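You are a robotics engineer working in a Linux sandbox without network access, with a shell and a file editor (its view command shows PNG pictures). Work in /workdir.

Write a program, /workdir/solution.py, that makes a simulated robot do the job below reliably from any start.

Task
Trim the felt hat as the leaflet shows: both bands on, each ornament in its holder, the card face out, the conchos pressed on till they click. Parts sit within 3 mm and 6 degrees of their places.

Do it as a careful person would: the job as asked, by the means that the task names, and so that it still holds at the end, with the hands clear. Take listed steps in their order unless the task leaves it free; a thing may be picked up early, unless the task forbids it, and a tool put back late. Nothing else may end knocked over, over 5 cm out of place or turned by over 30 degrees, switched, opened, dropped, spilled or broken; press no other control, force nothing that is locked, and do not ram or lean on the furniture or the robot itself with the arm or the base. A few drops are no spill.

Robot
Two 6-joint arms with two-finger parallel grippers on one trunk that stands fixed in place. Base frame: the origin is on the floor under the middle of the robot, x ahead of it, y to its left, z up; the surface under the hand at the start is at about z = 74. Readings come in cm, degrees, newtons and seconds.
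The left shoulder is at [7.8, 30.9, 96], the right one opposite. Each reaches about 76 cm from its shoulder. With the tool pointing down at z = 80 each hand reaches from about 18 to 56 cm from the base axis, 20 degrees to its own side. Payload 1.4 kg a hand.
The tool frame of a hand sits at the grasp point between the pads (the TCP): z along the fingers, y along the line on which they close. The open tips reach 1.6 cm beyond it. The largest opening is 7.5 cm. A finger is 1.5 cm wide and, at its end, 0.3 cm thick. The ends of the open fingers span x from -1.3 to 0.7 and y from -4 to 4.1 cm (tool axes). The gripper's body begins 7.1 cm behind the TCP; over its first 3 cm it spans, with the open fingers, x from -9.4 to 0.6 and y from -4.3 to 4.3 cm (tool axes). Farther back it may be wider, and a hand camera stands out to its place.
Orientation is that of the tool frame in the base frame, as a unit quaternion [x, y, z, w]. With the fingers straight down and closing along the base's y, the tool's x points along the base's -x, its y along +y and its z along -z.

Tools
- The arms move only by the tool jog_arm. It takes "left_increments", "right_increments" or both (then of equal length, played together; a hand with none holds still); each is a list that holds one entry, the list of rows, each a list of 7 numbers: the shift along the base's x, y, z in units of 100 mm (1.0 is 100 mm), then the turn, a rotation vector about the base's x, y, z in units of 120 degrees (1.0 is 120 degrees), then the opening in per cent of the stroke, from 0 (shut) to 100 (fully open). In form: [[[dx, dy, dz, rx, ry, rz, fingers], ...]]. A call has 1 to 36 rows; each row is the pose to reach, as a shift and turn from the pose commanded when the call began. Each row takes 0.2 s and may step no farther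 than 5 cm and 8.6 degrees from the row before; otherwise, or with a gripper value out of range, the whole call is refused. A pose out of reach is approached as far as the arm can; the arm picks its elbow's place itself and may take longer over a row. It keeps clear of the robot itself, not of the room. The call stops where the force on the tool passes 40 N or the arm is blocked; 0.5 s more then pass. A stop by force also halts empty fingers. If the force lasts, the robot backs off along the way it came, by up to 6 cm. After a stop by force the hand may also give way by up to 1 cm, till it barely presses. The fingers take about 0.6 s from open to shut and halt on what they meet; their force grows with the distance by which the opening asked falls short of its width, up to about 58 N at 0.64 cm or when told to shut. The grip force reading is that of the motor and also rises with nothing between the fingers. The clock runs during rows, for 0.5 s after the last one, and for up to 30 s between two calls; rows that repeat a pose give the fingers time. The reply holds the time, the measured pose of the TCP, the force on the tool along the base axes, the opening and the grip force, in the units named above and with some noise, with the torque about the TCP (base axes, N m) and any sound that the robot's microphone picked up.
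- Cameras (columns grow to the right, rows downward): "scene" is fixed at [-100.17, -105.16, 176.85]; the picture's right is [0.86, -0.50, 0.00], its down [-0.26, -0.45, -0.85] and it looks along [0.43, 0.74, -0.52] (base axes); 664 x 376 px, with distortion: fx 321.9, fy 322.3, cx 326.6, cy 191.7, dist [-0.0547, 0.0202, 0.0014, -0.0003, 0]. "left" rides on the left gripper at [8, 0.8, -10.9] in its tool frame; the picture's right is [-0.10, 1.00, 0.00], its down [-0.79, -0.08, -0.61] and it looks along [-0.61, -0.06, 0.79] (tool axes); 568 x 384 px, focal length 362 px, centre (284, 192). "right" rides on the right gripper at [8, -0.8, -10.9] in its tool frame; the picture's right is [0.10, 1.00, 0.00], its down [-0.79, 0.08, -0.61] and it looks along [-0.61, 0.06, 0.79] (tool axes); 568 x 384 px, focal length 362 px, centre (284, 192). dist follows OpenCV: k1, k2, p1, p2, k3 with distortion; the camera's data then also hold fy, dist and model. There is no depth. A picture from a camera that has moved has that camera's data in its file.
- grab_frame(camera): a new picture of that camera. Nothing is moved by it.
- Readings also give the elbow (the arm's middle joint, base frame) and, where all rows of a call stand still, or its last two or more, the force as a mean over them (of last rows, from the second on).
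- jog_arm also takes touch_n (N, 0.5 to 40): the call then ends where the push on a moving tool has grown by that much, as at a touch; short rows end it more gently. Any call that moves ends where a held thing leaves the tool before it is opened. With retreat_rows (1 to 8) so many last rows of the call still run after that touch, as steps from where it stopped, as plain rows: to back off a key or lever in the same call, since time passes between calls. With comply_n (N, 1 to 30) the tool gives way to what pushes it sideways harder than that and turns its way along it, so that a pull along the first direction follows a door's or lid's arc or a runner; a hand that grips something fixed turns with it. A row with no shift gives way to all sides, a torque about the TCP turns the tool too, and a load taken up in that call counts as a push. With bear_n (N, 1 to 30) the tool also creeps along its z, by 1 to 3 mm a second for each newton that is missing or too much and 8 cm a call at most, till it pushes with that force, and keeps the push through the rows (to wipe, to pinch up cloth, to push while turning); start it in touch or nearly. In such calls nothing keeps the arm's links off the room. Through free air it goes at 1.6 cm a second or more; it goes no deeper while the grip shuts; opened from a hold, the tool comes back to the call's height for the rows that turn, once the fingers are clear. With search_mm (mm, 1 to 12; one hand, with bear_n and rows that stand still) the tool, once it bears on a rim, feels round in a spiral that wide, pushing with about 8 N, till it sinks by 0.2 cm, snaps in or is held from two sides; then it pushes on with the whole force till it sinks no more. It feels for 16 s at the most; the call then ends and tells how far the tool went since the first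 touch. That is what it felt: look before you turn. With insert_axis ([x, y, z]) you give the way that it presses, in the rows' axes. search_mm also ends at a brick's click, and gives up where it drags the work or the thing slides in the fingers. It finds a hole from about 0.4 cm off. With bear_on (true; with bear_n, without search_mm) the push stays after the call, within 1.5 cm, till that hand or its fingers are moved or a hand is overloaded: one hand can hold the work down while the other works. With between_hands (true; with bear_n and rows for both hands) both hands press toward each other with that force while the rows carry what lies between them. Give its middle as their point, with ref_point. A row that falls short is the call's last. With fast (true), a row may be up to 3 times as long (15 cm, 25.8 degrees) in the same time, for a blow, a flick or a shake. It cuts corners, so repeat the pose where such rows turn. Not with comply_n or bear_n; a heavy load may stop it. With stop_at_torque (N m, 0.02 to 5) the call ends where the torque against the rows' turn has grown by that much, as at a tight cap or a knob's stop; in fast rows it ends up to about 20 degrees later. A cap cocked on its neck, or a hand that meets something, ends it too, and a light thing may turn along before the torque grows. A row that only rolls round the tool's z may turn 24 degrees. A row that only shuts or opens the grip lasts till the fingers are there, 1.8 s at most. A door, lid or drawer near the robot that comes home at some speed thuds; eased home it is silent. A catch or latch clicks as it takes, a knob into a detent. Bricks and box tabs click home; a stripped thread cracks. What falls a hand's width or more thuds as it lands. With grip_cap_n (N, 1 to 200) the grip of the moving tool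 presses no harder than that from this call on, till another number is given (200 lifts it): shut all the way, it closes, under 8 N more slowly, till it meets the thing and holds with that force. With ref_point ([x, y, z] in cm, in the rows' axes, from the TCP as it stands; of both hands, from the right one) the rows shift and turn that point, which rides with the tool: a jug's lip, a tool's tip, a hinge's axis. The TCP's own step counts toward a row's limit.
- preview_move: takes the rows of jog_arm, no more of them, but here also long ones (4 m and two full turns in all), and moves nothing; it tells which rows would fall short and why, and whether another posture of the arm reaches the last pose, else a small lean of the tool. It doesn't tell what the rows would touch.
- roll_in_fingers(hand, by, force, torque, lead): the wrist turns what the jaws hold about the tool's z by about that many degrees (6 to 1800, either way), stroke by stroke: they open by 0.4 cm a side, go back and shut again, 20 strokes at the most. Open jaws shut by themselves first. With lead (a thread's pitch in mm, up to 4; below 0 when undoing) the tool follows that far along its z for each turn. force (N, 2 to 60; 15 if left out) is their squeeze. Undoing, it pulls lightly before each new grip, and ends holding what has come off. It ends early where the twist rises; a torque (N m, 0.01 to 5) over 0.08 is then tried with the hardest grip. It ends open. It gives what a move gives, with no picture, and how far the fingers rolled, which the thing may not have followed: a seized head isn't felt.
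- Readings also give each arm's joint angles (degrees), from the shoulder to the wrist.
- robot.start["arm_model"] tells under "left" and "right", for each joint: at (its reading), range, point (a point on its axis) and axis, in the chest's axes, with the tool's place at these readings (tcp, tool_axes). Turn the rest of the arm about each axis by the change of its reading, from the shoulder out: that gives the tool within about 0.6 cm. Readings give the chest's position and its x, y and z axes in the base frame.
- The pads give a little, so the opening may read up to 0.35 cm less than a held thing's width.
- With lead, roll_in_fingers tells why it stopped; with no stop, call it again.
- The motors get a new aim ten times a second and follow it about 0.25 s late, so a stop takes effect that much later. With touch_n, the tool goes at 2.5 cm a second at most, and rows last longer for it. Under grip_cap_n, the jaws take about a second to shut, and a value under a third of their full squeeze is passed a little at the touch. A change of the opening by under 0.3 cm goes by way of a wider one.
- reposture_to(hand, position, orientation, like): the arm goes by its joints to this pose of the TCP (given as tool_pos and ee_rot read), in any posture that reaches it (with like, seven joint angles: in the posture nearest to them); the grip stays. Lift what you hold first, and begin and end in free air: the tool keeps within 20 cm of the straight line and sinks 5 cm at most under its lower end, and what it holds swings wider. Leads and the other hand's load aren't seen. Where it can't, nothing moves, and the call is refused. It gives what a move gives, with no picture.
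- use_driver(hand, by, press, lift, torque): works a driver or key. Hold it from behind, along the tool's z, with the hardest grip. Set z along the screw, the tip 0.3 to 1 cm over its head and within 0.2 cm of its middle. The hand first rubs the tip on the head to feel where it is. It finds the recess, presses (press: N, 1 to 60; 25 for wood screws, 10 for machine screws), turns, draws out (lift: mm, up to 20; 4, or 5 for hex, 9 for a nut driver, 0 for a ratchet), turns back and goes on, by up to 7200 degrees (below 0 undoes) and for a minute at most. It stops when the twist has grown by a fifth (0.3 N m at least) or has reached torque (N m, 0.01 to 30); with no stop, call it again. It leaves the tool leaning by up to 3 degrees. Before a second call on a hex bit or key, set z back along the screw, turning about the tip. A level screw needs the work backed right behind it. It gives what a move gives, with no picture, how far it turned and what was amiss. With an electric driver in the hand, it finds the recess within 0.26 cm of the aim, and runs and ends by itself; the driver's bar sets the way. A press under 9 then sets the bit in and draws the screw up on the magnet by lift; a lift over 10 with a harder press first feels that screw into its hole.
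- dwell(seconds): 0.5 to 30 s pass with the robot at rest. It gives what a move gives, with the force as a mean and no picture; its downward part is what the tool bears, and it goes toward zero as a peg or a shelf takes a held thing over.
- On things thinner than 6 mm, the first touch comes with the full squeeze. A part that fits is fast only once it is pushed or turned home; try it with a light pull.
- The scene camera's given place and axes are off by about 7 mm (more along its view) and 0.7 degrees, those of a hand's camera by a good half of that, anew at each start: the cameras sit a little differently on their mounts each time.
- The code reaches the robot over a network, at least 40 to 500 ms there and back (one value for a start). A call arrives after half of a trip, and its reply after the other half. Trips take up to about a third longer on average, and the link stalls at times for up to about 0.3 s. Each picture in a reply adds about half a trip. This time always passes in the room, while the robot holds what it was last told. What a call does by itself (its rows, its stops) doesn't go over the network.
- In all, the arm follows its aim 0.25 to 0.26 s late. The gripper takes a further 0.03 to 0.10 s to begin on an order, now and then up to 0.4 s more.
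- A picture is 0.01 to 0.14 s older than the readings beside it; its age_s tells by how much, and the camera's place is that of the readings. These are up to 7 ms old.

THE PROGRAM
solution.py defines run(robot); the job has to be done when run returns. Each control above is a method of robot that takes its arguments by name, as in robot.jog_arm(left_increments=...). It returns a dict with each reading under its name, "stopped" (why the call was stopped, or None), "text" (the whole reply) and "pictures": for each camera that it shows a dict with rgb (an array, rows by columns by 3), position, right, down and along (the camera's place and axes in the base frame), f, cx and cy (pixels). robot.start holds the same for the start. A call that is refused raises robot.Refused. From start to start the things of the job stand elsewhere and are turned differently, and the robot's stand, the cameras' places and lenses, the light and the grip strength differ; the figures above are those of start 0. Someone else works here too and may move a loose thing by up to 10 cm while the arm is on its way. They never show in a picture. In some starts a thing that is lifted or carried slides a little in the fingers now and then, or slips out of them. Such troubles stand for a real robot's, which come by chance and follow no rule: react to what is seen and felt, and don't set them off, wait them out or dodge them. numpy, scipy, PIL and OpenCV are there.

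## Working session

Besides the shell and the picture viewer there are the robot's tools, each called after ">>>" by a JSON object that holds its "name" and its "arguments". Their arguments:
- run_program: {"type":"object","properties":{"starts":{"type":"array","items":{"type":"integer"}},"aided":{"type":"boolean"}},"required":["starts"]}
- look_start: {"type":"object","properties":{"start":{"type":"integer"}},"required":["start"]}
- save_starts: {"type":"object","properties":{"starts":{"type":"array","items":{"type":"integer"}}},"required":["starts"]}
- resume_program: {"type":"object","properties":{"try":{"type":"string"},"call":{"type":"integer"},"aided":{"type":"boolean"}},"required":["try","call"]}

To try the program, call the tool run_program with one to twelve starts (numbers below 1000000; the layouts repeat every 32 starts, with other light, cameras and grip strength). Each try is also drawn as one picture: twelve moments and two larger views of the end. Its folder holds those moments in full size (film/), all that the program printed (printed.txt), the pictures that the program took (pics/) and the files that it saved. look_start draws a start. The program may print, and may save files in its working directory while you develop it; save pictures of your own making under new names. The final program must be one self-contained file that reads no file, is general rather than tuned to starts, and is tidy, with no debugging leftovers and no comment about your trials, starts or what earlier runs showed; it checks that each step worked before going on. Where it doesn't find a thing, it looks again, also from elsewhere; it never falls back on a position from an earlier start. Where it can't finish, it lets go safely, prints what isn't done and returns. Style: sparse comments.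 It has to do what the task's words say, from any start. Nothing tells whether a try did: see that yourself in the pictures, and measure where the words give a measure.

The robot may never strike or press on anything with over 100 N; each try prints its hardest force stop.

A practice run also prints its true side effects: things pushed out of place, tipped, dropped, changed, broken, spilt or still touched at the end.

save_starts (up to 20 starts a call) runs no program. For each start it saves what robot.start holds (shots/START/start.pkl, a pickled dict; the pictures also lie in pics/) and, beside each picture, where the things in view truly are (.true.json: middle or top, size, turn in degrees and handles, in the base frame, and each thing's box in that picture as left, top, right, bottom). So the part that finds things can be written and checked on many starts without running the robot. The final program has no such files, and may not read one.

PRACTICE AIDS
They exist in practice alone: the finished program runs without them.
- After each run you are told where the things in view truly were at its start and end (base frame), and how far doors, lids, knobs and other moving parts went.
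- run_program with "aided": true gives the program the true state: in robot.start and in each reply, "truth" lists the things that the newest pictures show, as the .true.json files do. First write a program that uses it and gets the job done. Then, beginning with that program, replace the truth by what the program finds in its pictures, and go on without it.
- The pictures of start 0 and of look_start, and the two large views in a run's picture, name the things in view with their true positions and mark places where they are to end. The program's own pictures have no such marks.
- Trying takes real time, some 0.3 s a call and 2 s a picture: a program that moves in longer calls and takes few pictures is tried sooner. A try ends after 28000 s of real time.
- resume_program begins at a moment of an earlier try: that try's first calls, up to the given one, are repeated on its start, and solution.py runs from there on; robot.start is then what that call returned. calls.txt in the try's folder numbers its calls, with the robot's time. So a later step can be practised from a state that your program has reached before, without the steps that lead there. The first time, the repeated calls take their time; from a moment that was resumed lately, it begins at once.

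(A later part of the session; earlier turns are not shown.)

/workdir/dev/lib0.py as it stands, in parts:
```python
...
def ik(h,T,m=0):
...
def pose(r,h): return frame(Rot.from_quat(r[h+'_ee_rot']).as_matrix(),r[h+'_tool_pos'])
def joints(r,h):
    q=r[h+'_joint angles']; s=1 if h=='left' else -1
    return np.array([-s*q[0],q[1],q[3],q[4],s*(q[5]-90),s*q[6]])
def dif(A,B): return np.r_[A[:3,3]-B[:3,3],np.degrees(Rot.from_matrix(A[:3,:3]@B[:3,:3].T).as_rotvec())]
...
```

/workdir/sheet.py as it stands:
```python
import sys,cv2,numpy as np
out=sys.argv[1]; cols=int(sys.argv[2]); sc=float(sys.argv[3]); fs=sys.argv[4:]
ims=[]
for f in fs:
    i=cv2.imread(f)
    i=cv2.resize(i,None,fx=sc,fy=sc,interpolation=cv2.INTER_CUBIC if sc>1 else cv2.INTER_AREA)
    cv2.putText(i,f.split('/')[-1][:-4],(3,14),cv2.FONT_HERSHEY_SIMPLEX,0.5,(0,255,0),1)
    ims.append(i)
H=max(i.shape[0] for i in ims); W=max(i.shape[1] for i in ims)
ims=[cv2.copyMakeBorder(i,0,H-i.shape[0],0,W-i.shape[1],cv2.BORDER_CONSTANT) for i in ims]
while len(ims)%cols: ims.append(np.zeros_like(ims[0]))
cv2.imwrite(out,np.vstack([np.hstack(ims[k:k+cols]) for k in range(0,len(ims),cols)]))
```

>>> {"name": "run_program", "arguments": {"starts": [2,19,30], "aided": true}}

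```text
start 2: the program ran to its end; ended at 139 s after 87 calls; force stops 0; side effects: none; picture: runs/006_start2/film.png
truly, at the start (base frame, cm): western felt hat middle [42.5, -9.0, 79.6], turned -90.0 degrees; leather hat band middle [33.8, 21.5, 76.2], turned -92.0 degrees; turquoise bead hat band middle [31.8, -40.7, 76.0], turned -94.0 degrees; barred pheasant feather middle [49.3, 24.2, 82.6], turned -92.0 degrees; teal feather middle [49.2, 12.6, 82.0], turned -92.0 degrees; red feather middle [49.5, 30.0, 81.4], turned -92.0 degrees; dried button flower middle [49.1, 18.4, 80.3], turned -92.0 degrees; star hat pick middle [47.7, -50.2, 78.7], turned -93.0 degrees; heart hat pick middle [48.5, -38.7, 78.5], turned -94.0 degrees; daisy hat pick middle [48.1, -44.4, 78.6], turned -93.0 degrees; small playing card middle [48.5, -33.0, 77.8], turned -94.0 degrees; silver concho middle [41.4, 43.2, 74.5], turned 119.0 degrees; silver concho middle [46.2, 26.2, 75.3], turned -156.0 degrees; silver concho middle [50.6, 43.9, 74.5], turned -151.0 degrees; hat pick board middle [36.3, -41.0, 75.5], turned -94.0 degrees; feather board middle [37.5, 21.8, 75.9], turned -92.0 degrees
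truly, at the end (base frame, cm): western felt hat middle [38.4, -9.2, 79.6], turned -88.0 degrees; leather hat band middle [33.8, 21.5, 76.2], turned -92.0 degrees; turquoise bead hat band middle [31.8, -40.7, 76.0], turned -94.0 degrees; barred pheasant feather middle [49.3, 24.2, 82.6], turned -92.0 degrees; teal feather middle [49.2, 12.6, 82.0], turned -92.0 degrees; red feather middle [49.5, 30.0, 81.4], turned -92.0 degrees; dried button flower middle [49.1, 18.4, 80.3], turned -92.0 degrees; star hat pick middle [47.7, -50.2, 78.7], turned -93.0 degrees; small playing card middle [48.5, -33.0, 77.8], turned -94.0 degrees; silver concho middle [41.4, 43.2, 74.5], turned 119.0 degrees; silver concho middle [46.2, 26.2, 75.3], turned -156.0 degrees; silver concho middle [50.6, 43.9, 74.5], turned -151.0 degrees; feather board middle [37.5, 21.8, 75.9], turned -92.0 degrees; hat pick board middle [36.3, -41.0, 75.5], turned -94.0 degrees
 [17.08, -18.03, 118.2]
right joints allow a turn about the tool's z of: [170.0, -70.0]
chest position: [-0.01, 0.02, 96.0]
chest axes: [[1.0, 0.0, 0.0001], [0.0, 1.0, 0.0], [-0.0001, 0.0, 1.0]]
stopped in row 12 (right hand): the force on the tool changed by as much as was asked; the commanded pose now lies on the row's line, as far along as the tool got
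press time: 129.4
left_tool_pos: [25.16, 38.17, 97.8]
left_ee_rot: [-0.003, 1.0, 0.004, 0.0]
left_wrist_force: [0.1, 0.5, 0.4]
left_mean force: [0.3, -0.27, 0.36]
left_wrist_torque: [-0.01, 0.02, -0.02]
left_grip_width: 7.5
left_gripper_force: 0.0
left_joint angles: [-19.0, -5.1, 0.0, 109.8, 75.1, 90.4, -18.6]
left_elbow: [5.82, 30.08, 122.28]
right_tool_pos: [29.71, -8.71, 76.88]
right_ee_rot: [-0.7, 0.714, 0.004, 0.006]
right_wrist_force: [0.3, 0.0, 5.1]
right_mean force: [-0.46, -0.73, 3.79]
right_wrist_torque: [0.0, 0.06, -0.02]
right_grip_width: 0.0
right_gripper_force: 41.6
right_joint angles: [47.0, 32.8, 0.0, 114.0, 32.5, 89.6, -41.9]
right_elbow: [17.08, -18.03, 118.2]
right joints allow a turn about the tool's z of: [170.0, -70.0]
chest position: [-0.0, 0.02, 96.0]
chest axes: [[1.0, 0.0, 0.0], [0.0, 1.0, 0.0], [0.0, 0.0, 1.0]]
{'name': 'western felt hat', 'centre': [41.4, -8.9, 79.6], 'size': [32.2, 29.4, 11.2], 'yaw': -89.0, 'tilt': 0, 'foot_top_z': [74.0, 85.2]} time: 132.4
left_tool_pos: [25.16, 38.17, 97.8]
left_ee_rot: [-0.003, 1.0, 0.004, 0.0]
left_wrist_force: [0.1, 0.5, -0.3]
left_mean force: [0.11, 0.03, -0.24]
left_wrist_torque: [-0.01, -0.01, -0.01]
left_grip_width: 7.5
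left_gripper_force: 0.1
left_joint angles: [-19.0, -5.1, 0.0, 109.8, 75.1, 90.4, -18.6]
left_elbow: [5.82, 30.08, 122.28]
right_tool_pos: [28.16, -8.78, 76.89]
right_ee_rot: [-0.704, 0.709, -0.019, 0.044]
right_wrist_force: [6.1, 2.8, 2.9]
right_mean force: [6.13, 2.17, 2.93]
right_wrist_torque: [0.04, -0.03, 0.08]
right_grip_width: 0.0
right_gripper_force: 41.1
right_joint angles: [50.4, 28.3, 0.0, 121.9, 25.1, 92.7, -39.3]
right_elbow: [15.11, -19.1, 119.4]
right joints allow a turn about the tool's z of: [160.0, -40.0]
chest position: [-0.0, 0.02, 96.0]
chest axes: [[1.0, 0.0, 0.0], [0.0, 1.0, 0.0], [0.0, 0.0, 1.0]]
{'name': 'western felt hat', 'centre': [38.8, -9.1, 79.6], 'size': [32.2, 29.4, 11.2], 'yaw': -88.0, 'tilt': 0, 'foot_top_z': [74.0, 85.2]}
{'name': 'western felt hat', 'centre': [38.4, -9.2, 79.6], 'size': [32.2, 29.4, 11.2], 'yaw': -88.0, 'tilt': 0, 'foot_top_z': [74.0, 85.2]}
real 161.48696565628052

start 19: the program ran to its end; ended at 127 s after 87 calls; force stops 0; side effects: none; picture: runs/006_start19/film.png
truly, at the start (base frame, cm): western felt hat middle [42.5, -9.0, 79.6], turned -90.0 degrees; leather hat band middle [33.6, 21.5, 76.2], turned -92.0 degrees; turquoise bead hat band middle [31.5, -39.9, 76.0], turned -88.0 degrees; barred pheasant feather middle [49.0, 24.3, 82.6], turned -92.0 degrees; teal feather middle [49.0, 12.7, 82.0], turned -92.0 degrees; red feather middle [49.2, 30.1, 81.4], turned -92.0 degrees; dried button flower middle [48.9, 18.5, 80.3], turned -92.0 degrees; star hat pick middle [48.3, -47.7, 78.7], turned -88.0 degrees; heart hat pick middle [47.9, -36.2, 78.5], turned -88.0 degrees; daisy hat pick middle [48.1, -41.9, 78.6], turned -88.0 degrees; small playing card middle [47.4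, -30.5, 77.8], turned -88.0 degrees; silver concho middle [34.2, 26.6, 75.3], turned -92.0 degrees; silver concho middle [33.2, 41.4, 74.5], turned -112.0 degrees; silver concho middle [62.1, 28.7, 74.5], turned -16.0 degrees; feather board middle [37.3, 21.8, 75.9], turned -92.0 degrees; hat pick board middle [36.0, -39.7, 75.5], turned -88.0 degrees
truly, at the end (base frame, cm): western felt hat middle [38.7, -9.7, 79.6], turned -88.0 degrees; leather hat band middle [33.6, 21.5, 76.2], turned -92.0 degrees; turquoise bead hat band middle [31.5, -39.9, 76.0], turned -88.0 degrees; barred pheasant feather middle [49.0, 24.3, 82.6], turned -92.0 degrees; dried button flower middle [48.9, 18.5, 80.3], turned -92.0 degrees; silver concho middle [34.2, 26.6, 75.3], turned -92.0 degrees; silver concho middle [33.2, 41.4, 74.5], turned -112.0 degrees; feather board middle [37.3, 21.8, 75.9], turned -92.0 degrees; hat pick board middle [36.0, -39.7, 75.5], turned -88.0 degrees
17.26, -18.13, 117.77]
right joints allow a turn about the tool's z of: [170.0, -70.0]
chest position: [0.01, 0.01, 96.01]
chest axes: [[1.0, 0.0, 0.0], [0.0, 1.0, 0.0], [0.0, 0.0, 1.0]]
stopped in row 13 (right hand): the force on the tool changed by as much as was asked; the commanded pose now lies on the row's line, as far along as the tool got
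press time: 118.1
left_tool_pos: [25.13, 38.0, 97.97]
left_ee_rot: [-0.004, 1.0, 0.002, 0.002]
left_wrist_force: [-0.1, 0.1, -0.4]
left_mean force: [-0.23, -0.15, -0.02]
left_wrist_torque: [0.02, 0.0, -0.01]
left_grip_width: 7.5
left_gripper_force: 0.1
left_joint angles: [-18.8, -5.4, 0.0, 109.8, 75.3, 90.1, -18.3]
left_elbow: [5.56, 29.95, 122.33]
right_tool_pos: [29.85, -8.75, 76.22]
right_ee_rot: [-0.702, 0.712, 0.004, 0.009]
right_wrist_force: [-1.1, -0.4, 4.6]
right_mean force: [-1.02, -0.75, 4.13]
right_wrist_torque: [0.0, 0.06, -0.02]
right_grip_width: 0.0
right_gripper_force: 39.3
right_joint angles: [46.9, 33.6, 0.0, 114.6, 30.8, 89.6, -42.4]
right_elbow: [17.26, -18.13, 117.77]
right joints allow a turn about the tool's z of: [170.0, -70.0]
chest position: [0.01, 0.01, 96.01]
chest axes: [[1.0, 0.0, 0.0], [0.0, 1.0, 0.0], [0.0, 0.0, 1.0]]
{'name': 'western felt hat', 'centre': [41.4, -9.2, 79.6], 'size': [32.2, 29.4, 11.2], 'yaw': -90.0, 'tilt': 0, 'foot_top_z': [74.0, 85.2]} time: 121.1
left_tool_pos: [25.13, 38.0, 97.97]
left_ee_rot: [-0.004, 1.0, 0.002, 0.002]
left_wrist_force: [0.7, -0.2, 0.2]
left_mean force: [0.15, -0.1, 0.04]
left_wrist_torque: [-0.04, 0.0, 0.06]
left_grip_width: 7.5
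left_gripper_force: 0.1
left_joint angles: [-18.8, -5.4, 0.0, 109.8, 75.3, 90.1, -18.3]
left_elbow: [5.56, 29.95, 122.33]
right_tool_pos: [28.15, -8.81, 76.33]
right_ee_rot: [0.708, -0.704, 0.02, -0.045]
right_wrist_force: [5.7, 2.8, 2.8]
right_mean force: [5.72, 2.83, 3.49]
right_wrist_torque: [-0.06, 0.02, 0.08]
right_grip_width: 0.0
right_gripper_force: 39.0
right_joint angles: [50.5, 29.0, 0.0, 122.5, 23.5, 92.8, -39.9]
right_elbow: [15.5, -18.53, 118.7]
right joints allow a turn about the tool's z of: [170.0, -40.0]
chest position: [0.01, 0.01, 96.01]
chest axes: [[1.0, 0.0, 0.0], [0.0, 1.0, 0.0], [0.0, 0.0, 1.0]]
{'name': 'western felt hat', 'centre': [39.0, -9.7, 79.6], 'size': [32.2, 29.4, 11.2], 'yaw': -89.0, 'tilt': 0, 'foot_top_z': [74.0, 85.2]}
{'name': 'western felt hat', 'centre': [38.7, -9.7, 79.6], 'size': [32.2, 29.4, 11.2], 'yaw': -88.0, 'tilt': 0, 'foot_top_z': [74.0, 85.2]}
real 155.4918773174286

start 30: the program ran to its end; ended at 125 s after 87 calls; force stops 0; side effects: none; picture: runs/006_start30/film.png
truly, at the start (base frame, cm): western felt hat middle [44.1, -9.6, 79.6], turned -87.0 degrees; leather hat band middle [33.8, 22.6, 76.2], turned -90.0 degrees; turquoise bead hat band middle [30.5, -41.7, 76.0], turned -88.0 degrees; barred pheasant feather middle [49.1, 25.8, 82.6], turned -90.0 degrees; teal feather middle [49.4, 14.2, 82.0], turned -90.0 degrees; red feather middle [49.2, 31.6, 81.4], turned -90.0 degrees; dried button flower middle [49.2, 20.0, 80.3], turned -90.0 degrees; star hat pick middle [47.3, -49.5, 78.7], turned -87.0 degrees; heart hat pick middle [46.8, -37.9, 78.5], turned -88.0 degrees; daisy hat pick middle [47.1, -43.7, 78.6], turned -87.0 degrees; small playing card middle [46.3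, -32.3, 77.8], turned -88.0 degrees; silver concho middle [45.1, 39.9, 74.5], turned 19.0 degrees; silver concho middle [38.0, 43.1, 74.5], turned 177.0 degrees; hat pick board middle [35.0, -41.5, 75.5], turned -88.0 degrees; feather board middle [37.5, 23.0, 75.9], turned -90.0 degrees
truly, at the end (base frame, cm): western felt hat middle [39.8, -10.2, 79.6], turned -86.0 degrees; leather hat band middle [33.8, 22.6, 76.2], turned -90.0 degrees; turquoise bead hat band middle [30.5, -41.7, 76.0], turned -88.0 degrees; barred pheasant feather middle [49.1, 25.8, 82.6], turned -90.0 degrees; teal feather middle [49.4, 14.2, 82.0], turned -90.0 degrees; red feather middle [49.2, 31.6, 81.4], turned -90.0 degrees; dried button flower middle [49.2, 20.0, 80.3], turned -90.0 degrees; silver concho middle [45.1, 39.9, 74.5], turned 19.0 degrees; feather board middle [37.5, 23.0, 75.9], turned -90.0 degrees; hat pick board middle [35.0, -41.5, 75.5], turned -88.0 degrees
18.09]
right joints allow a turn about the tool's z of: [170.0, -70.0]
chest position: [0.01, -0.01, 96.01]
chest axes: [[1.0, 0.0, 0.0001], [0.0, 1.0, 0.0], [-0.0001, 0.0, 1.0]]
stopped in row 11 (right hand): the force on the tool changed by as much as was asked; the commanded pose now lies on the row's line, as far along as the tool got
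press time: 116.2
left_tool_pos: [25.26, 38.03, 97.8]
left_ee_rot: [-0.002, 1.0, 0.004, 0.003]
left_wrist_force: [-0.1, 0.5, -1.1]
left_mean force: [0.01, -0.12, -0.11]
left_wrist_torque: [0.01, -0.01, 0.0]
left_grip_width: 7.49
left_gripper_force: 0.0
left_joint angles: [-18.5, -5.3, 0.0, 110.0, 74.8, 90.3, -18.3]
left_elbow: [5.69, 29.97, 122.4]
right_tool_pos: [31.39, -9.45, 77.37]
right_ee_rot: [-0.702, 0.713, 0.002, 0.006]
right_wrist_force: [-0.6, 0.2, 3.6]
right_mean force: [-0.32, -0.52, 3.79]
right_wrist_torque: [0.03, 0.07, -0.04]
right_grip_width: 0.0
right_gripper_force: 39.0
right_joint angles: [44.3, 33.1, 0.0, 112.1, 34.1, 89.7, -44.8]
right_elbow: [17.63, -18.49, 118.09]
right joints allow a turn about the tool's z of: [170.0, -70.0]
chest position: [0.01, -0.01, 96.01]
chest axes: [[1.0, 0.0, 0.0], [0.0, 1.0, 0.0], [0.0, 0.0, 1.0]]
{'name': 'western felt hat', 'centre': [43.1, -9.7, 79.7], 'size': [32.2, 29.4, 11.2], 'yaw': -87.0, 'tilt': 0, 'foot_top_z': [74.0, 85.4]} time: 119.2
left_tool_pos: [25.26, 38.03, 97.8]
left_ee_rot: [-0.002, 1.0, 0.004, 0.003]
left_wrist_force: [0.7, -0.5, 0.8]
left_mean force: [-0.11, -0.29, 0.07]
left_wrist_torque: [0.04, -0.01, -0.02]
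left_grip_width: 7.49
left_gripper_force: 0.0
left_joint angles: [-18.5, -5.3, 0.0, 110.0, 74.8, 90.3, -18.3]
left_elbow: [5.69, 29.97, 122.4]
right_tool_pos: [29.92, -9.51, 77.41]
right_ee_rot: [0.707, -0.705, 0.021, -0.046]
right_wrist_force: [5.1, 3.4, 4.1]
right_mean force: [5.9, 2.23, 3.78]
right_wrist_torque: [0.01, 0.08, 0.1]
right_grip_width: 0.0
right_gripper_force: 39.4
right_joint angles: [47.4, 28.1, 0.0, 120.5, 26.2, 92.6, -42.9]
right_elbow: [15.82, -19.31, 119.27]
right joints allow a turn about the tool's z of: [170.0, -70.0]
chest position: [0.01, -0.01, 96.01]
chest axes: [[1.0, 0.0, 0.0], [0.0, 1.0, 0.0], [0.0, 0.0, 1.0]]
{'name': 'western felt hat', 'centre': [40.0, -10.1, 79.8], 'size': [32.2, 29.4, 11.2], 'yaw': -86.0, 'tilt': 1, 'foot_top_z': [73.9, 85.6]}
{'name': 'western felt hat', 'centre': [39.8, -10.2, 79.6], 'size': [32.2, 29.4, 11.2], 'yaw': -86.0, 'tilt': 0, 'foot_top_z': [74.0, 85.2]}
real 149.55359411239624
```

```bash
cd /workdir; ls runs/006_start2/pics/*.png | wc -l; grep -h "no ik\|^STOP" runs/006_start2/printed.txt; python3 sheet.py tmp/a.png 3 1 $(ls runs/006_start2/pics/*_left.png | grep -v 000_); python3 sheet.py tmp/b.png 4 0.8 $(ls runs/006_start2/pics/*_right.png | grep -v 000_ | head -24)
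```

```text
44
STOP time: 127.5
```

View /workdir/tmp/a.png

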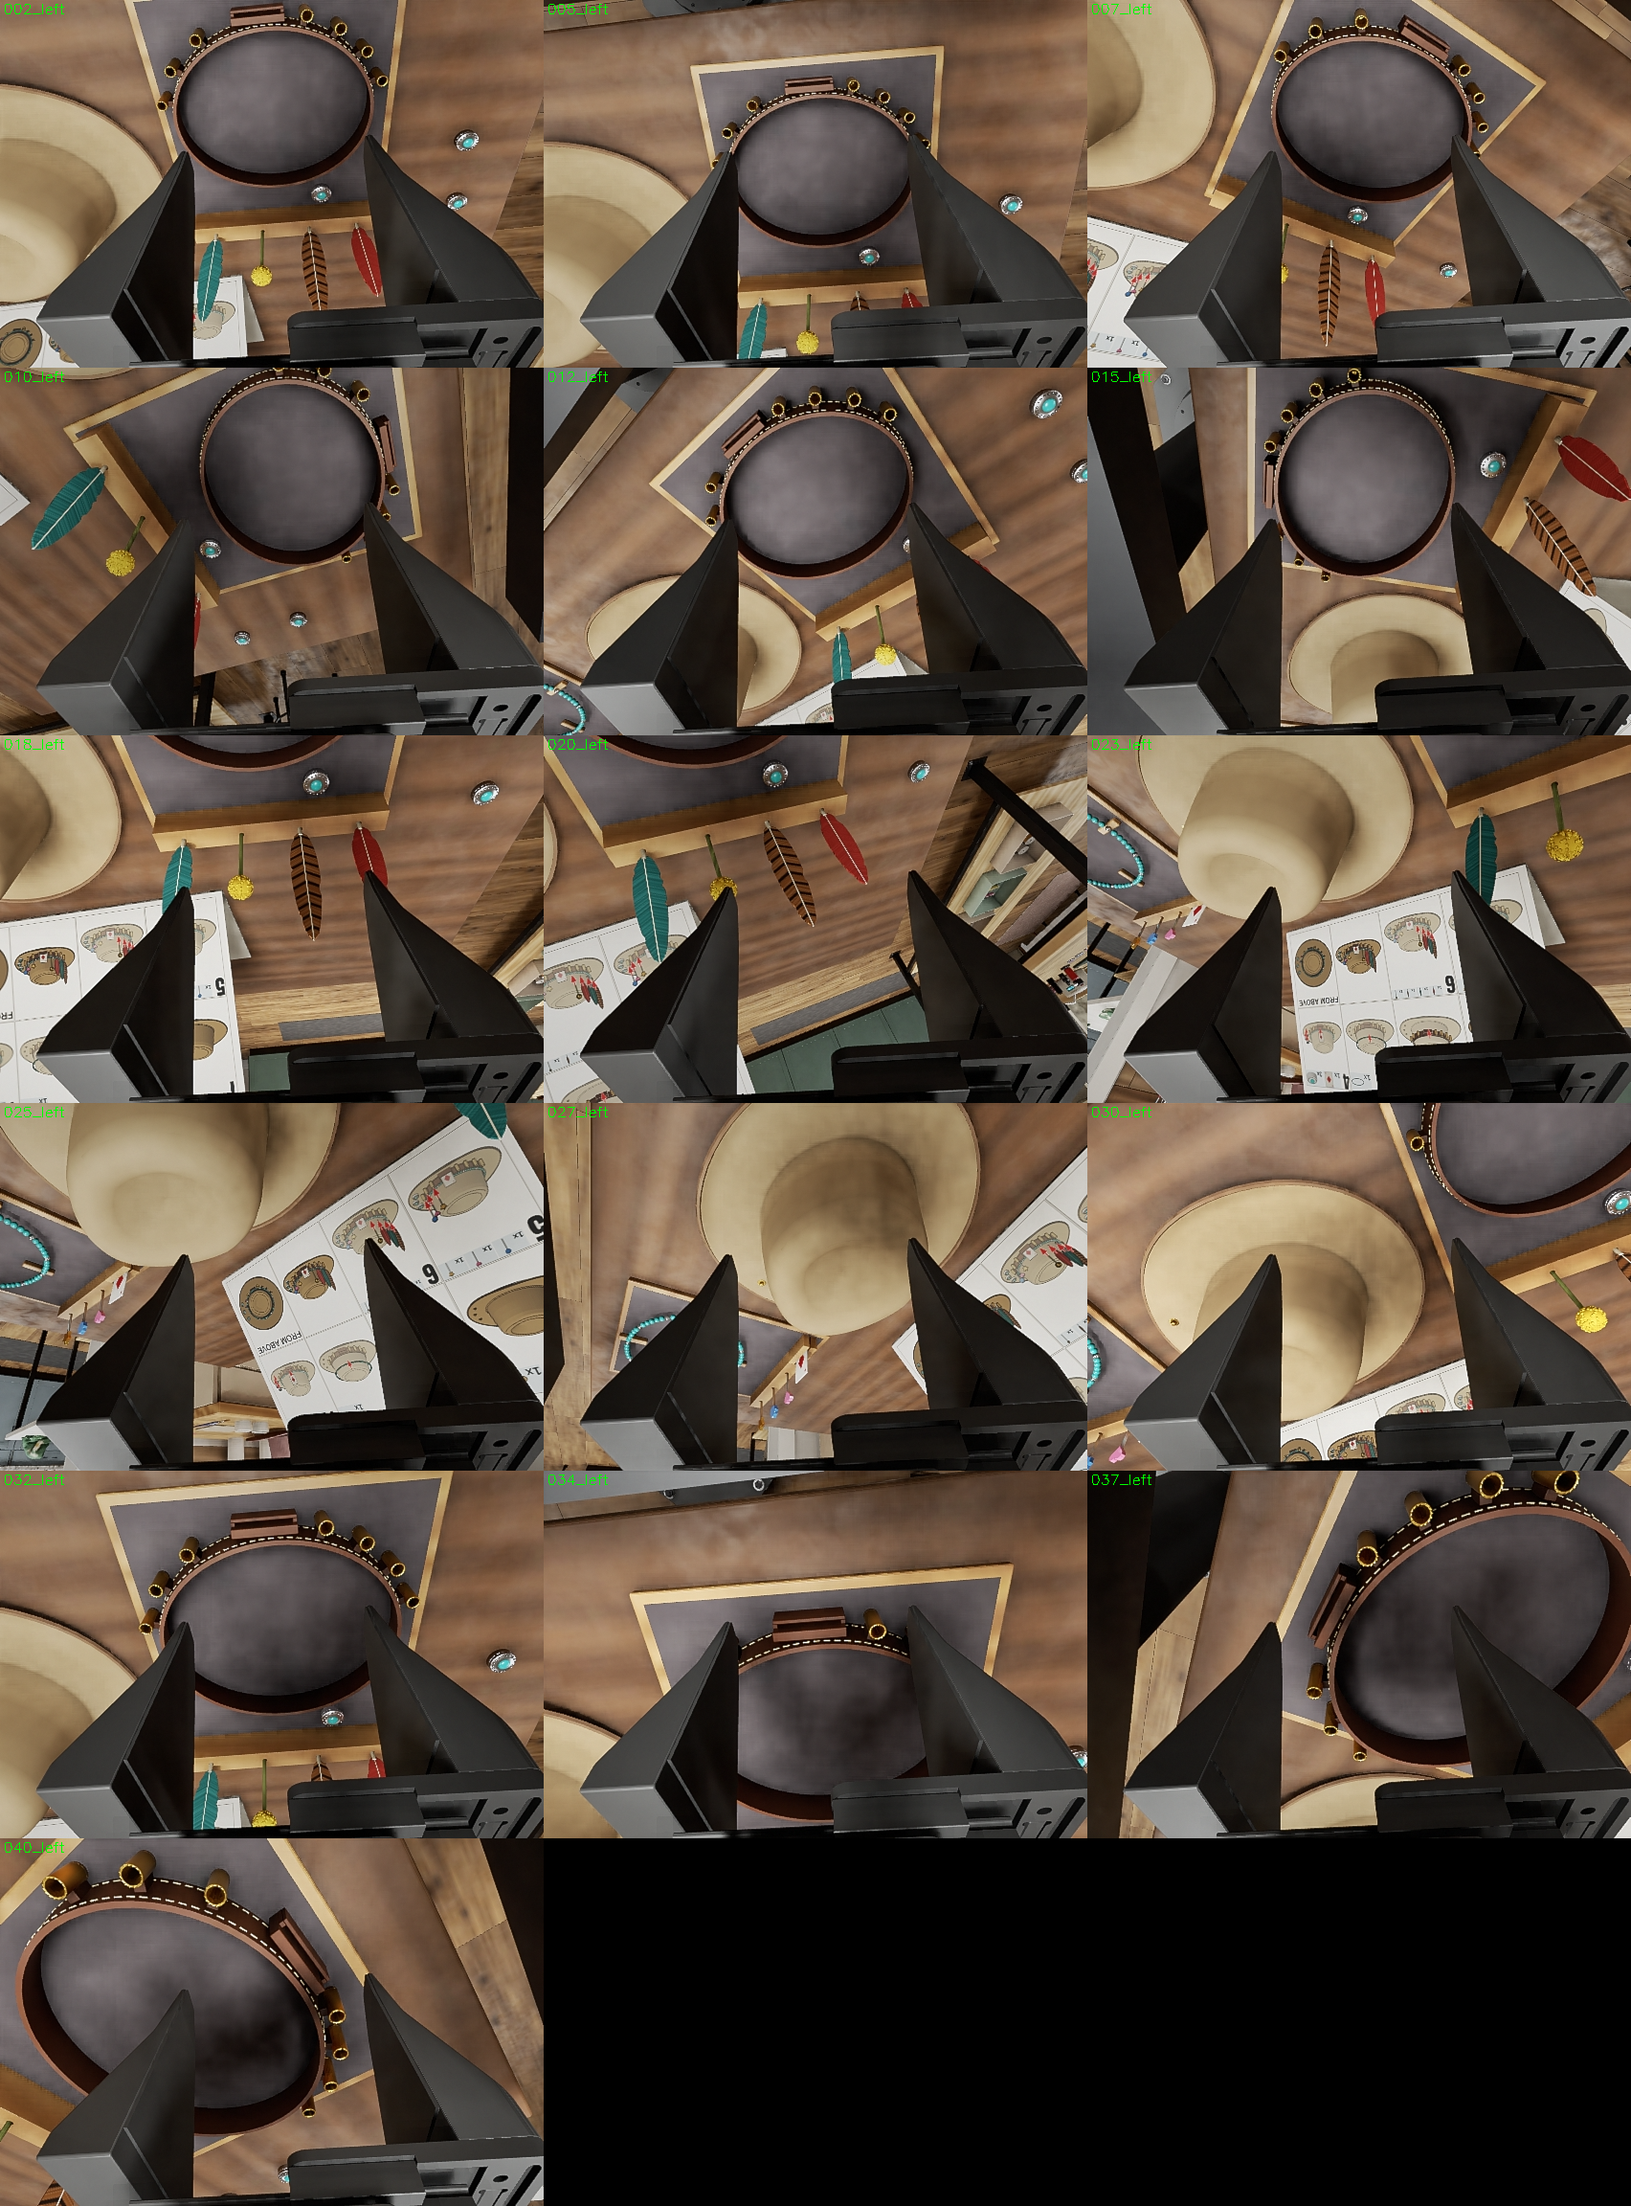

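View /workdir/tmp/b.png

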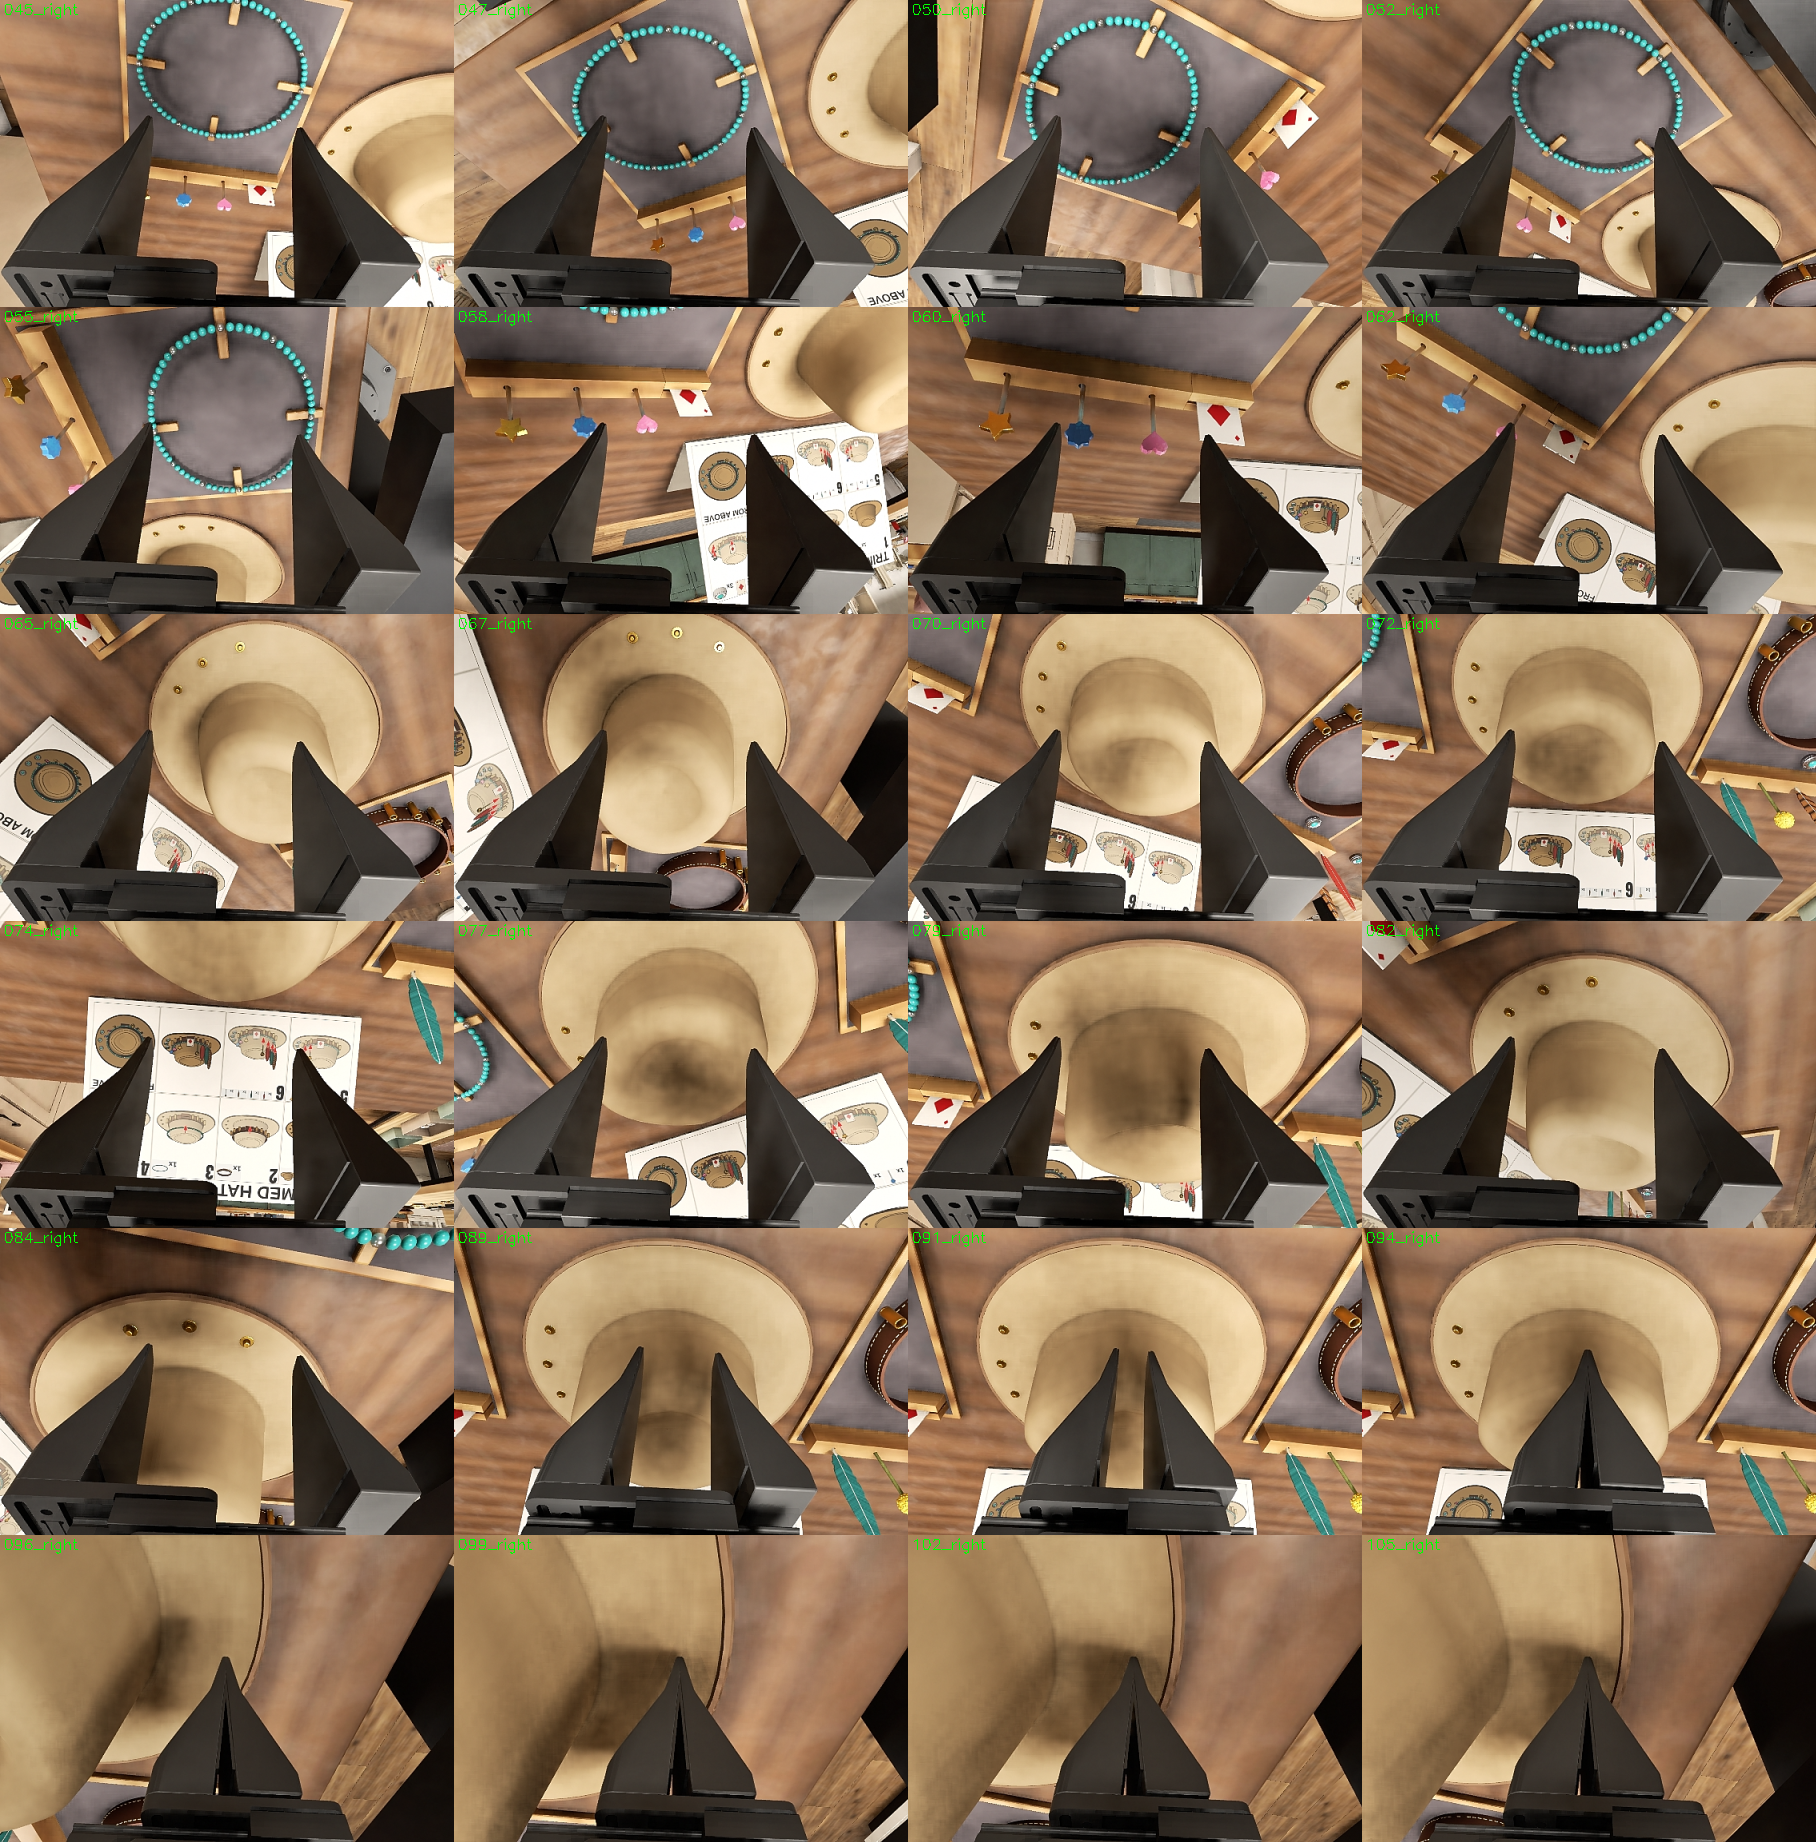

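```bash
cd /workdir; cat > dev/t4.py <<'EOF'
import sys,pickle; sys.path.insert(0,'/workdir/dev')
from lib0 import *
for s in (2,19):
    st,L=pickle.load(open(f'runs/006_start{s}/log.pkl','rb'))
    prev={}
    for e in L[:70 if s==2 else 30]:
        if e['kind']!='move': continue
        h=e['h']; ac=ik(h,e['cmd']); am=joints(e['r'],h)
        d=ac-prev.get(h,ac); prev[h]=ac
        print(h[0],'q',am.round(0),'step',d.round(0),'err',am-ac,dif(pose(e['r'],h),e['cmd'])[:3],e['r'].get(h+'_mean force'))
EOF
python3 dev/t4.py
```

```text
l q [-18.   0. 105.  76.  -0.  17.] step [0. 0. 0. 0. 0. 0.] err [ 0.07 -0.6   1.3   0.3  -0.3  -0.77] [-0.68  0.23 -0.24] [-3.6, 1.48, -2.66]
l q [-17.   8. 100.  85.  -4.  17.] step [ 1.  9. -5. 11. -4. -2.] err [-0.31 -0.86  1.15 -0.79  0.66  0.65] [-0.2   0.08 -0.17] [-4.37, 0.29, -2.37]
l q [-25.   3. 107.  71.  -0.  59.] step [ -9.  -7.   8. -15.   4.  44.] err [ 0.44  0.79 -0.3   0.21 -0.5  -0.94] [ 0.06  0.08 -0.16] [4.38, -1.06, 1.4]
l q [-23.   9. 100.  72.  -0.  97.] step [ 2.  7. -8.  1.  0. 38.] err [-0.46 -0.73  0.68 -0.04 -0.2  -0.74] [-0.48 -0.15  0.07] [-5.08, 1.46, -1.94]
l q [-12.  -2. 111.  71.   0. -23.] step [  12.  -12.   13.   -1.    0. -122.] err [-0.41  0.45 -0.33  0.29  0.1   0.61] [ 0.   -0.18  0.  ] [3.51, -1.89, 1.61]
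l q [-10.   4. 106.  71.   0. -65.] step [  2.   7.  -8.   0.   0. -42.] err [-0.68 -0.99  1.35 -0.06  0.1   0.98] [-0.66 -0.21 -0.12] [-4.69, -0.56, -2.09]
l q [-15.   5. 103.  55.   5.  14.] step [ -6.  -1.  -1. -17.   5.  80.] err [ 0.3   0.74  0.02  1.05 -0.61 -0.79] [-0.41  0.15 -0.45] [0.58, 0.58, -0.99]
l q [-25.  11.  96.  63.  26.  26.] step [-9.  8. -7.  9. 21. 11.] err [ 0.18 -0.91  1.03 -0.83 -0.66 -0.61] [-0.18  0.01 -0.04] [-4.28, 3.2, -2.63]
l q [-24.  12.  95.  55. -15.  -1.] step [  1.   1.  -1. -10. -42. -28.] err [-0.29 -0.59  0.54  0.84  0.74  0.55] [-0.57  0.21 -0.06] [-5.37, 1.18, -2.1]
l q [-36.  24.  78.  53.  -2.  -3.] step [-13.  13. -17.  -1.  14.  -2.] err [ 0.15 -0.83  0.71  0.48 -0.72  0.5 ] [-0.47  0.18  0.17] [-5.33, 3.39, -2.13]
l q [-46.  28.  70.  71.  -2. -13.] step [-10.   4.  -8.  19.  -1. -10.] err [ 0.11 -1.04  0.98 -0.93  0.07  0.79] [0.   0.04 0.26] [-5.2, 5.05, -2.74]
l q [-42.  24.  83.  73.  -0.  21.] step [ 4. -6. 14.  1.  2. 35.] err [-0.27  1.14 -0.5  -0.44 -0.3  -0.73] [ 0.17 -0.39 -0.48] [4.35, -4.52, 1.23]
l q [-20.   1. 123.  57.   0.  20.] step [ 22. -23.  40. -16.   0.  -2.] err [-0.45  1.32 -0.86  0.54  0.    0.85] [ 0.07 -0.27 -0.13] [3.4, -1.54, 0.45]
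l q [-20.   7. 132.  49.  -3.  20.] step [-1.  8. 10. -8. -3.  1.] err [ 0.07 -0.73 -0.58  0.62  0.75  0.22] [0.32 0.12 0.38] [0.63, 0.43, 1.51]
l q [-25.   6. 136.  39.  -0. -34.] step [ -5.  -3.   3. -10.   3. -55.] err [ 0.31  0.77 -0.4   0.33 -0.5   0.49] [-0.07 -0.02 -0.13] [4.07, -1.32, -0.93]
l q [-17.   3. 138.  39.  -0.  76.] step [  8.  -3.   3.  -0.   0. 112.] err [-0.09  1.17 -0.82  0.45 -0.2  -0.91] [ 0.04 -0.07 -0.08] [3.82, -1.72, -0.94]
l q [-18.   1. 109.  70.  -0.  19.] step [ -1.  -1. -31.  32.   0. -59.] err [ 0.17  0.16  0.99 -0.56 -0.1   0.83] [-0.24  0.04 -0.45] [-0.98, 1.05, -2.26]
l q [ 19.  -5. 110.  75.   0. -18.] step [ 37.  -6.   2.   5.   0. -37.] err [ 0.13  0.62  0.75 -0.57  0.4   0.47] [-0.12  0.09 -0.47] [-0.5, -0.7, -2.74]
r q [-24.  -1. 106.  76.  -0.  25.] step [0. 0. 0. 0. 0. 0.] err [-0.35  0.65 -0.63  0.48 -0.2   0.75] [ 0.04 -0.26  0.06] [3.05, -1.65, 1.76]
r q [-17.  -5. 118.  67.  -0. -17.] step [  7.  -3.  12.  -9.   0. -42.] err [-0.25  0.54 -0.64  0.69 -0.    0.95] [-0.07 -0.14  0.11] [3.44, -1.94, 1.23]
r q [-15.   3. 116.  62.   0. -60.] step [  3.   8.  -3.  -5.   0. -43.] err [-0.23 -0.25  0.65  0.6   0.1   0.83] [-0.62  0.05 -0.13] [-4.56, 0.54, -1.56]
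r q [-31.   2. 112.  66.  -0.  65.] step [-17.  -2.  -3.   5.   0. 127.] err [ 0.3   1.17 -0.8  -0.37 -0.3  -0.9 ] [ 0.44 -0.19 -0.13] [3.83, -1.6, 1.2]
r q [-28.   8. 110.  63.  -0. 102.] step [ 3.  8. -4. -4.  0. 37.] err [-0.29 -0.5   0.75  0.54 -0.2  -0.91] [-0.7   0.11 -0.04] [-4.28, 1.31, -1.49]
r q [-28.  16. 101.  55.  26.  30.] step [  0.   7.  -7.  -7.  27. -73.] err [ 0.18  0.65 -0.31  0.31 -0.65  0.64] [-0.01 -0.09 -0.28] [3.25, -2.31, 0.89]
r q [-18.  16. 115.  26.   8.  17.] step [ 10.  -0.  14. -30. -19. -13.] err [-0.31  0.23 -0.59  0.96  0.86  0.91] [-0.03 -0.01  0.09] [2.55, -1.23, 0.33]
r q [  4.   5. 116.  47. -11.  17.] step [ 22. -12.  -1.  23. -19.   0.] err [-0.1   1.07  0.56 -0.41  0.79  0.71] [-0.23  0.14 -0.84] [-0.3, -0.1, -2.93]
r q [16. 20. 84. 75. -0. 33.] step [ 13.  18. -31.  28.  12.  17.] err [-0.06 -1.03  0.69 -0.26 -0.5  -0.74] [-0.19 -0.16  0.25] [-5.44, -1.94, -1.85]
r q [20. 25. 82. 73. -0. 69.] step [ 4.  5. -3. -2.  0. 36.] err [-0.16 -1.23  1.37  0.27 -0.4  -0.74] [-0.65 -0.41  0.22] [-5.68, -2.71, -1.97]
r q [28. 18. 85. 77. -0. -8.] step [  8. -10.   4.   5.   0. -78.] err [-0.21  1.   -0.48 -0.73 -0.1   0.71] [ 0.53  0.05 -0.41] [5.55, 2.07, 1.78]
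r q [ 34.  22.  78.  79.   0. -34.] step [  6.   6.  -8.   2.   0. -26.] err [-0.   -0.91  1.06 -0.75  0.1   0.6 ] [-0.13 -0.08  0.1 ] [-4.44, -3.73, -2.91]
r q [ 34.  19.  84.  58. -13. -32.] step [ -0.  -5.   8. -24. -14.   3.] err [ 0.28  1.11 -0.99  1.28  0.47 -0.93] [-0.28  0.31 -0.4 ] [4.61, 3.9, 2.02]
r q [ 35.  27.  80.  73.  -1. -65.] step [  1.  10.  -6.  17.  14. -34.] err [-0.21 -1.1   0.99 -0.68 -0.7   0.51] [ 0.1  -0.38  0.24] [-4.16, -3.74, -1.83]
r q [ 35.   9. 117.  46.  -5. -35.] step [ -1. -20.  39. -28.  -6.  31.] err [ 0.33  0.98 -0.66  0.86  0.41 -0.73] [-0.26  0.25 -0.2 ] [2.87, 3.51, -0.22]
r q [ 12.  11. 114.  47.   7.  48.] step [-23.   4.  -5.   2.  13.  82.] err [ 0.38 -0.93  0.89 -0.72 -0.49 -0.74] [-0.15  0.08  0.1 ] [-4.82, -0.33, -1.13]
r q [  9.  25. 111.  44.   9.  80.] step [-2. 13. -3. -5.  2. 33.] err [ 0.33 -0.65  0.52  0.91 -0.58 -0.79] [-0.6  -0.01  0.21] [-4.87, -0.12, 0.41]
r q [ 11.  16. 102.  63.   1.  49.] step [  3. -10.  -9.  21. -10. -33.] err [-0.36  0.72  0.97 -0.68  0.6   0.76] [-0.25 -0.09 -0.8 ] [-0.14, -0.82, -2.43]
r q [ 35.  21.  98.  62.   1. -35.] step [ 24.   7.  -4.  -2.   0. -84.] err [-0.14 -1.09  1.2   0.3   0.6   0.84] [-0.58 -0.37  0.19] [-4.44, -2.93, -1.09]
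l q [-18.   1. 104.  76.  -0.  17.] step [0. 0. 0. 0. 0. 0.] err [ 0.4   1.01 -0.81  0.6  -0.4  -0.7 ] [ 0.17  0.07 -0.04] [3.2, -0.18, 1.76]
l q [-17.   8. 100.  85.  -4.  16.] step [ 1.  9. -5. 11. -4. -2.] err [-0.2  -0.54  0.76 -0.91  0.69  0.24] [ 0.01  0.15 -0.23] [-4.37, 0.4, -2.32]
l q [-25.   3. 107.  71.  -1.  60.] step [ -9.  -7.   8. -15.   4.  44.] err [ 0.32  0.98 -0.51  0.43 -0.8  -0.82] [ 0.05 -0.05 -0.11] [4.5, -1.11, 1.68]
l q [-23.   8. 100.  72.  -0.  97.] step [ 2.  7. -8.  1.  0. 38.] err [-0.31 -0.73  0.81  0.02 -0.4  -0.89] [-0.56 -0.07  0.01] [-4.67, 1.03, -2.34]
l q [-12.  -2. 111.  71.  -0. -23.] step [  12.  -12.   13.   -1.    0. -122.] err [-0.23  1.17 -1.04 -0.03 -0.1   0.43] [ 0.46 -0.26 -0.01] [3.43, -1.67, 1.14]
l q [-10.   4. 105.  71.  -0. -65.] step [  2.   7.  -8.   0.   0. -42.] err [-0.21 -0.36  0.79  0.18 -0.1   0.71] [-0.51 -0.06 -0.15] [-4.51, -0.12, -2.09]
l q [-16.   4. 103.  55.   5.  14.] step [ -6.  -1.  -1. -17.   5.  81.] err [ 0.3   0.96 -0.03  0.87 -0.54 -0.69] [-0.3   0.16 -0.56] [2.77, 0.15, 0.18]
l q [-25.  10.  97.  62.  25.  26.] step [-9.  8. -7.  9. 21. 11.] err [ 0.23 -1.03  1.48 -1.12 -1.08 -0.67] [-0.21 -0.02 -0.18] [-3.88, 3.24, -2.89]
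l q [-24.  11.  95.  54. -15.  -1.] step [  1.   1.  -1. -10. -42. -28.] err [-0.36 -0.77  0.64  0.76  0.79  0.62] [-0.55  0.21  0.09] [-5.35, 1.11, -1.6]
l q [-36.  23.  79.  53.  -2.  -3.] step [-13.  13. -17.  -1.  14.  -2.] err [ 0.22 -1.34  1.25  0.35 -0.59  0.45] [-0.57  0.38  0.22] [-4.97, 3.43, -2.22]
l q [-46.  28.  71.  71.  -2. -13.] step [-10.   4.  -8.  19.  -1. -10.] err [ 0.21 -0.97  0.83 -0.83  0.24  0.49] [0.11 0.1  0.31] [-4.61, 4.97, -2.93]
l q [-42.  24.  84.  73.  -1.  21.] step [ 4. -6. 14.  1.  2. 35.] err [-0.16  1.48 -0.68 -0.5  -0.7  -0.84] [ 0.19 -0.49 -0.6 ] [4.57, -4.26, 0.82]
l q [-20.  -0. 123.  58.  -0.  20.] step [ 23. -23.  40. -16.   0.  -3.] err [-0.1   0.63 -0.46  0.64 -0.3   0.4 ] [-0.13 -0.13  0.04] [3.2, -1.85, 0.38]
l q [-20.   7. 133.  49.  -3.  20.] step [-1.  8. 10. -8. -3.  1.] err [ 0.33 -0.76 -0.22  0.3   0.67 -0.24] [0.27 0.23 0.28] [-0.02, 0.45, 1.59]
l q [-25.   5. 136.  40.  -1. -34.] step [ -5.  -3.   3.  -9.   3. -55.] err [ 0.61  0.84 -0.51  0.57 -0.7   0.39] [-0.1   0.03 -0.13] [3.78, -0.99, -0.76]
```

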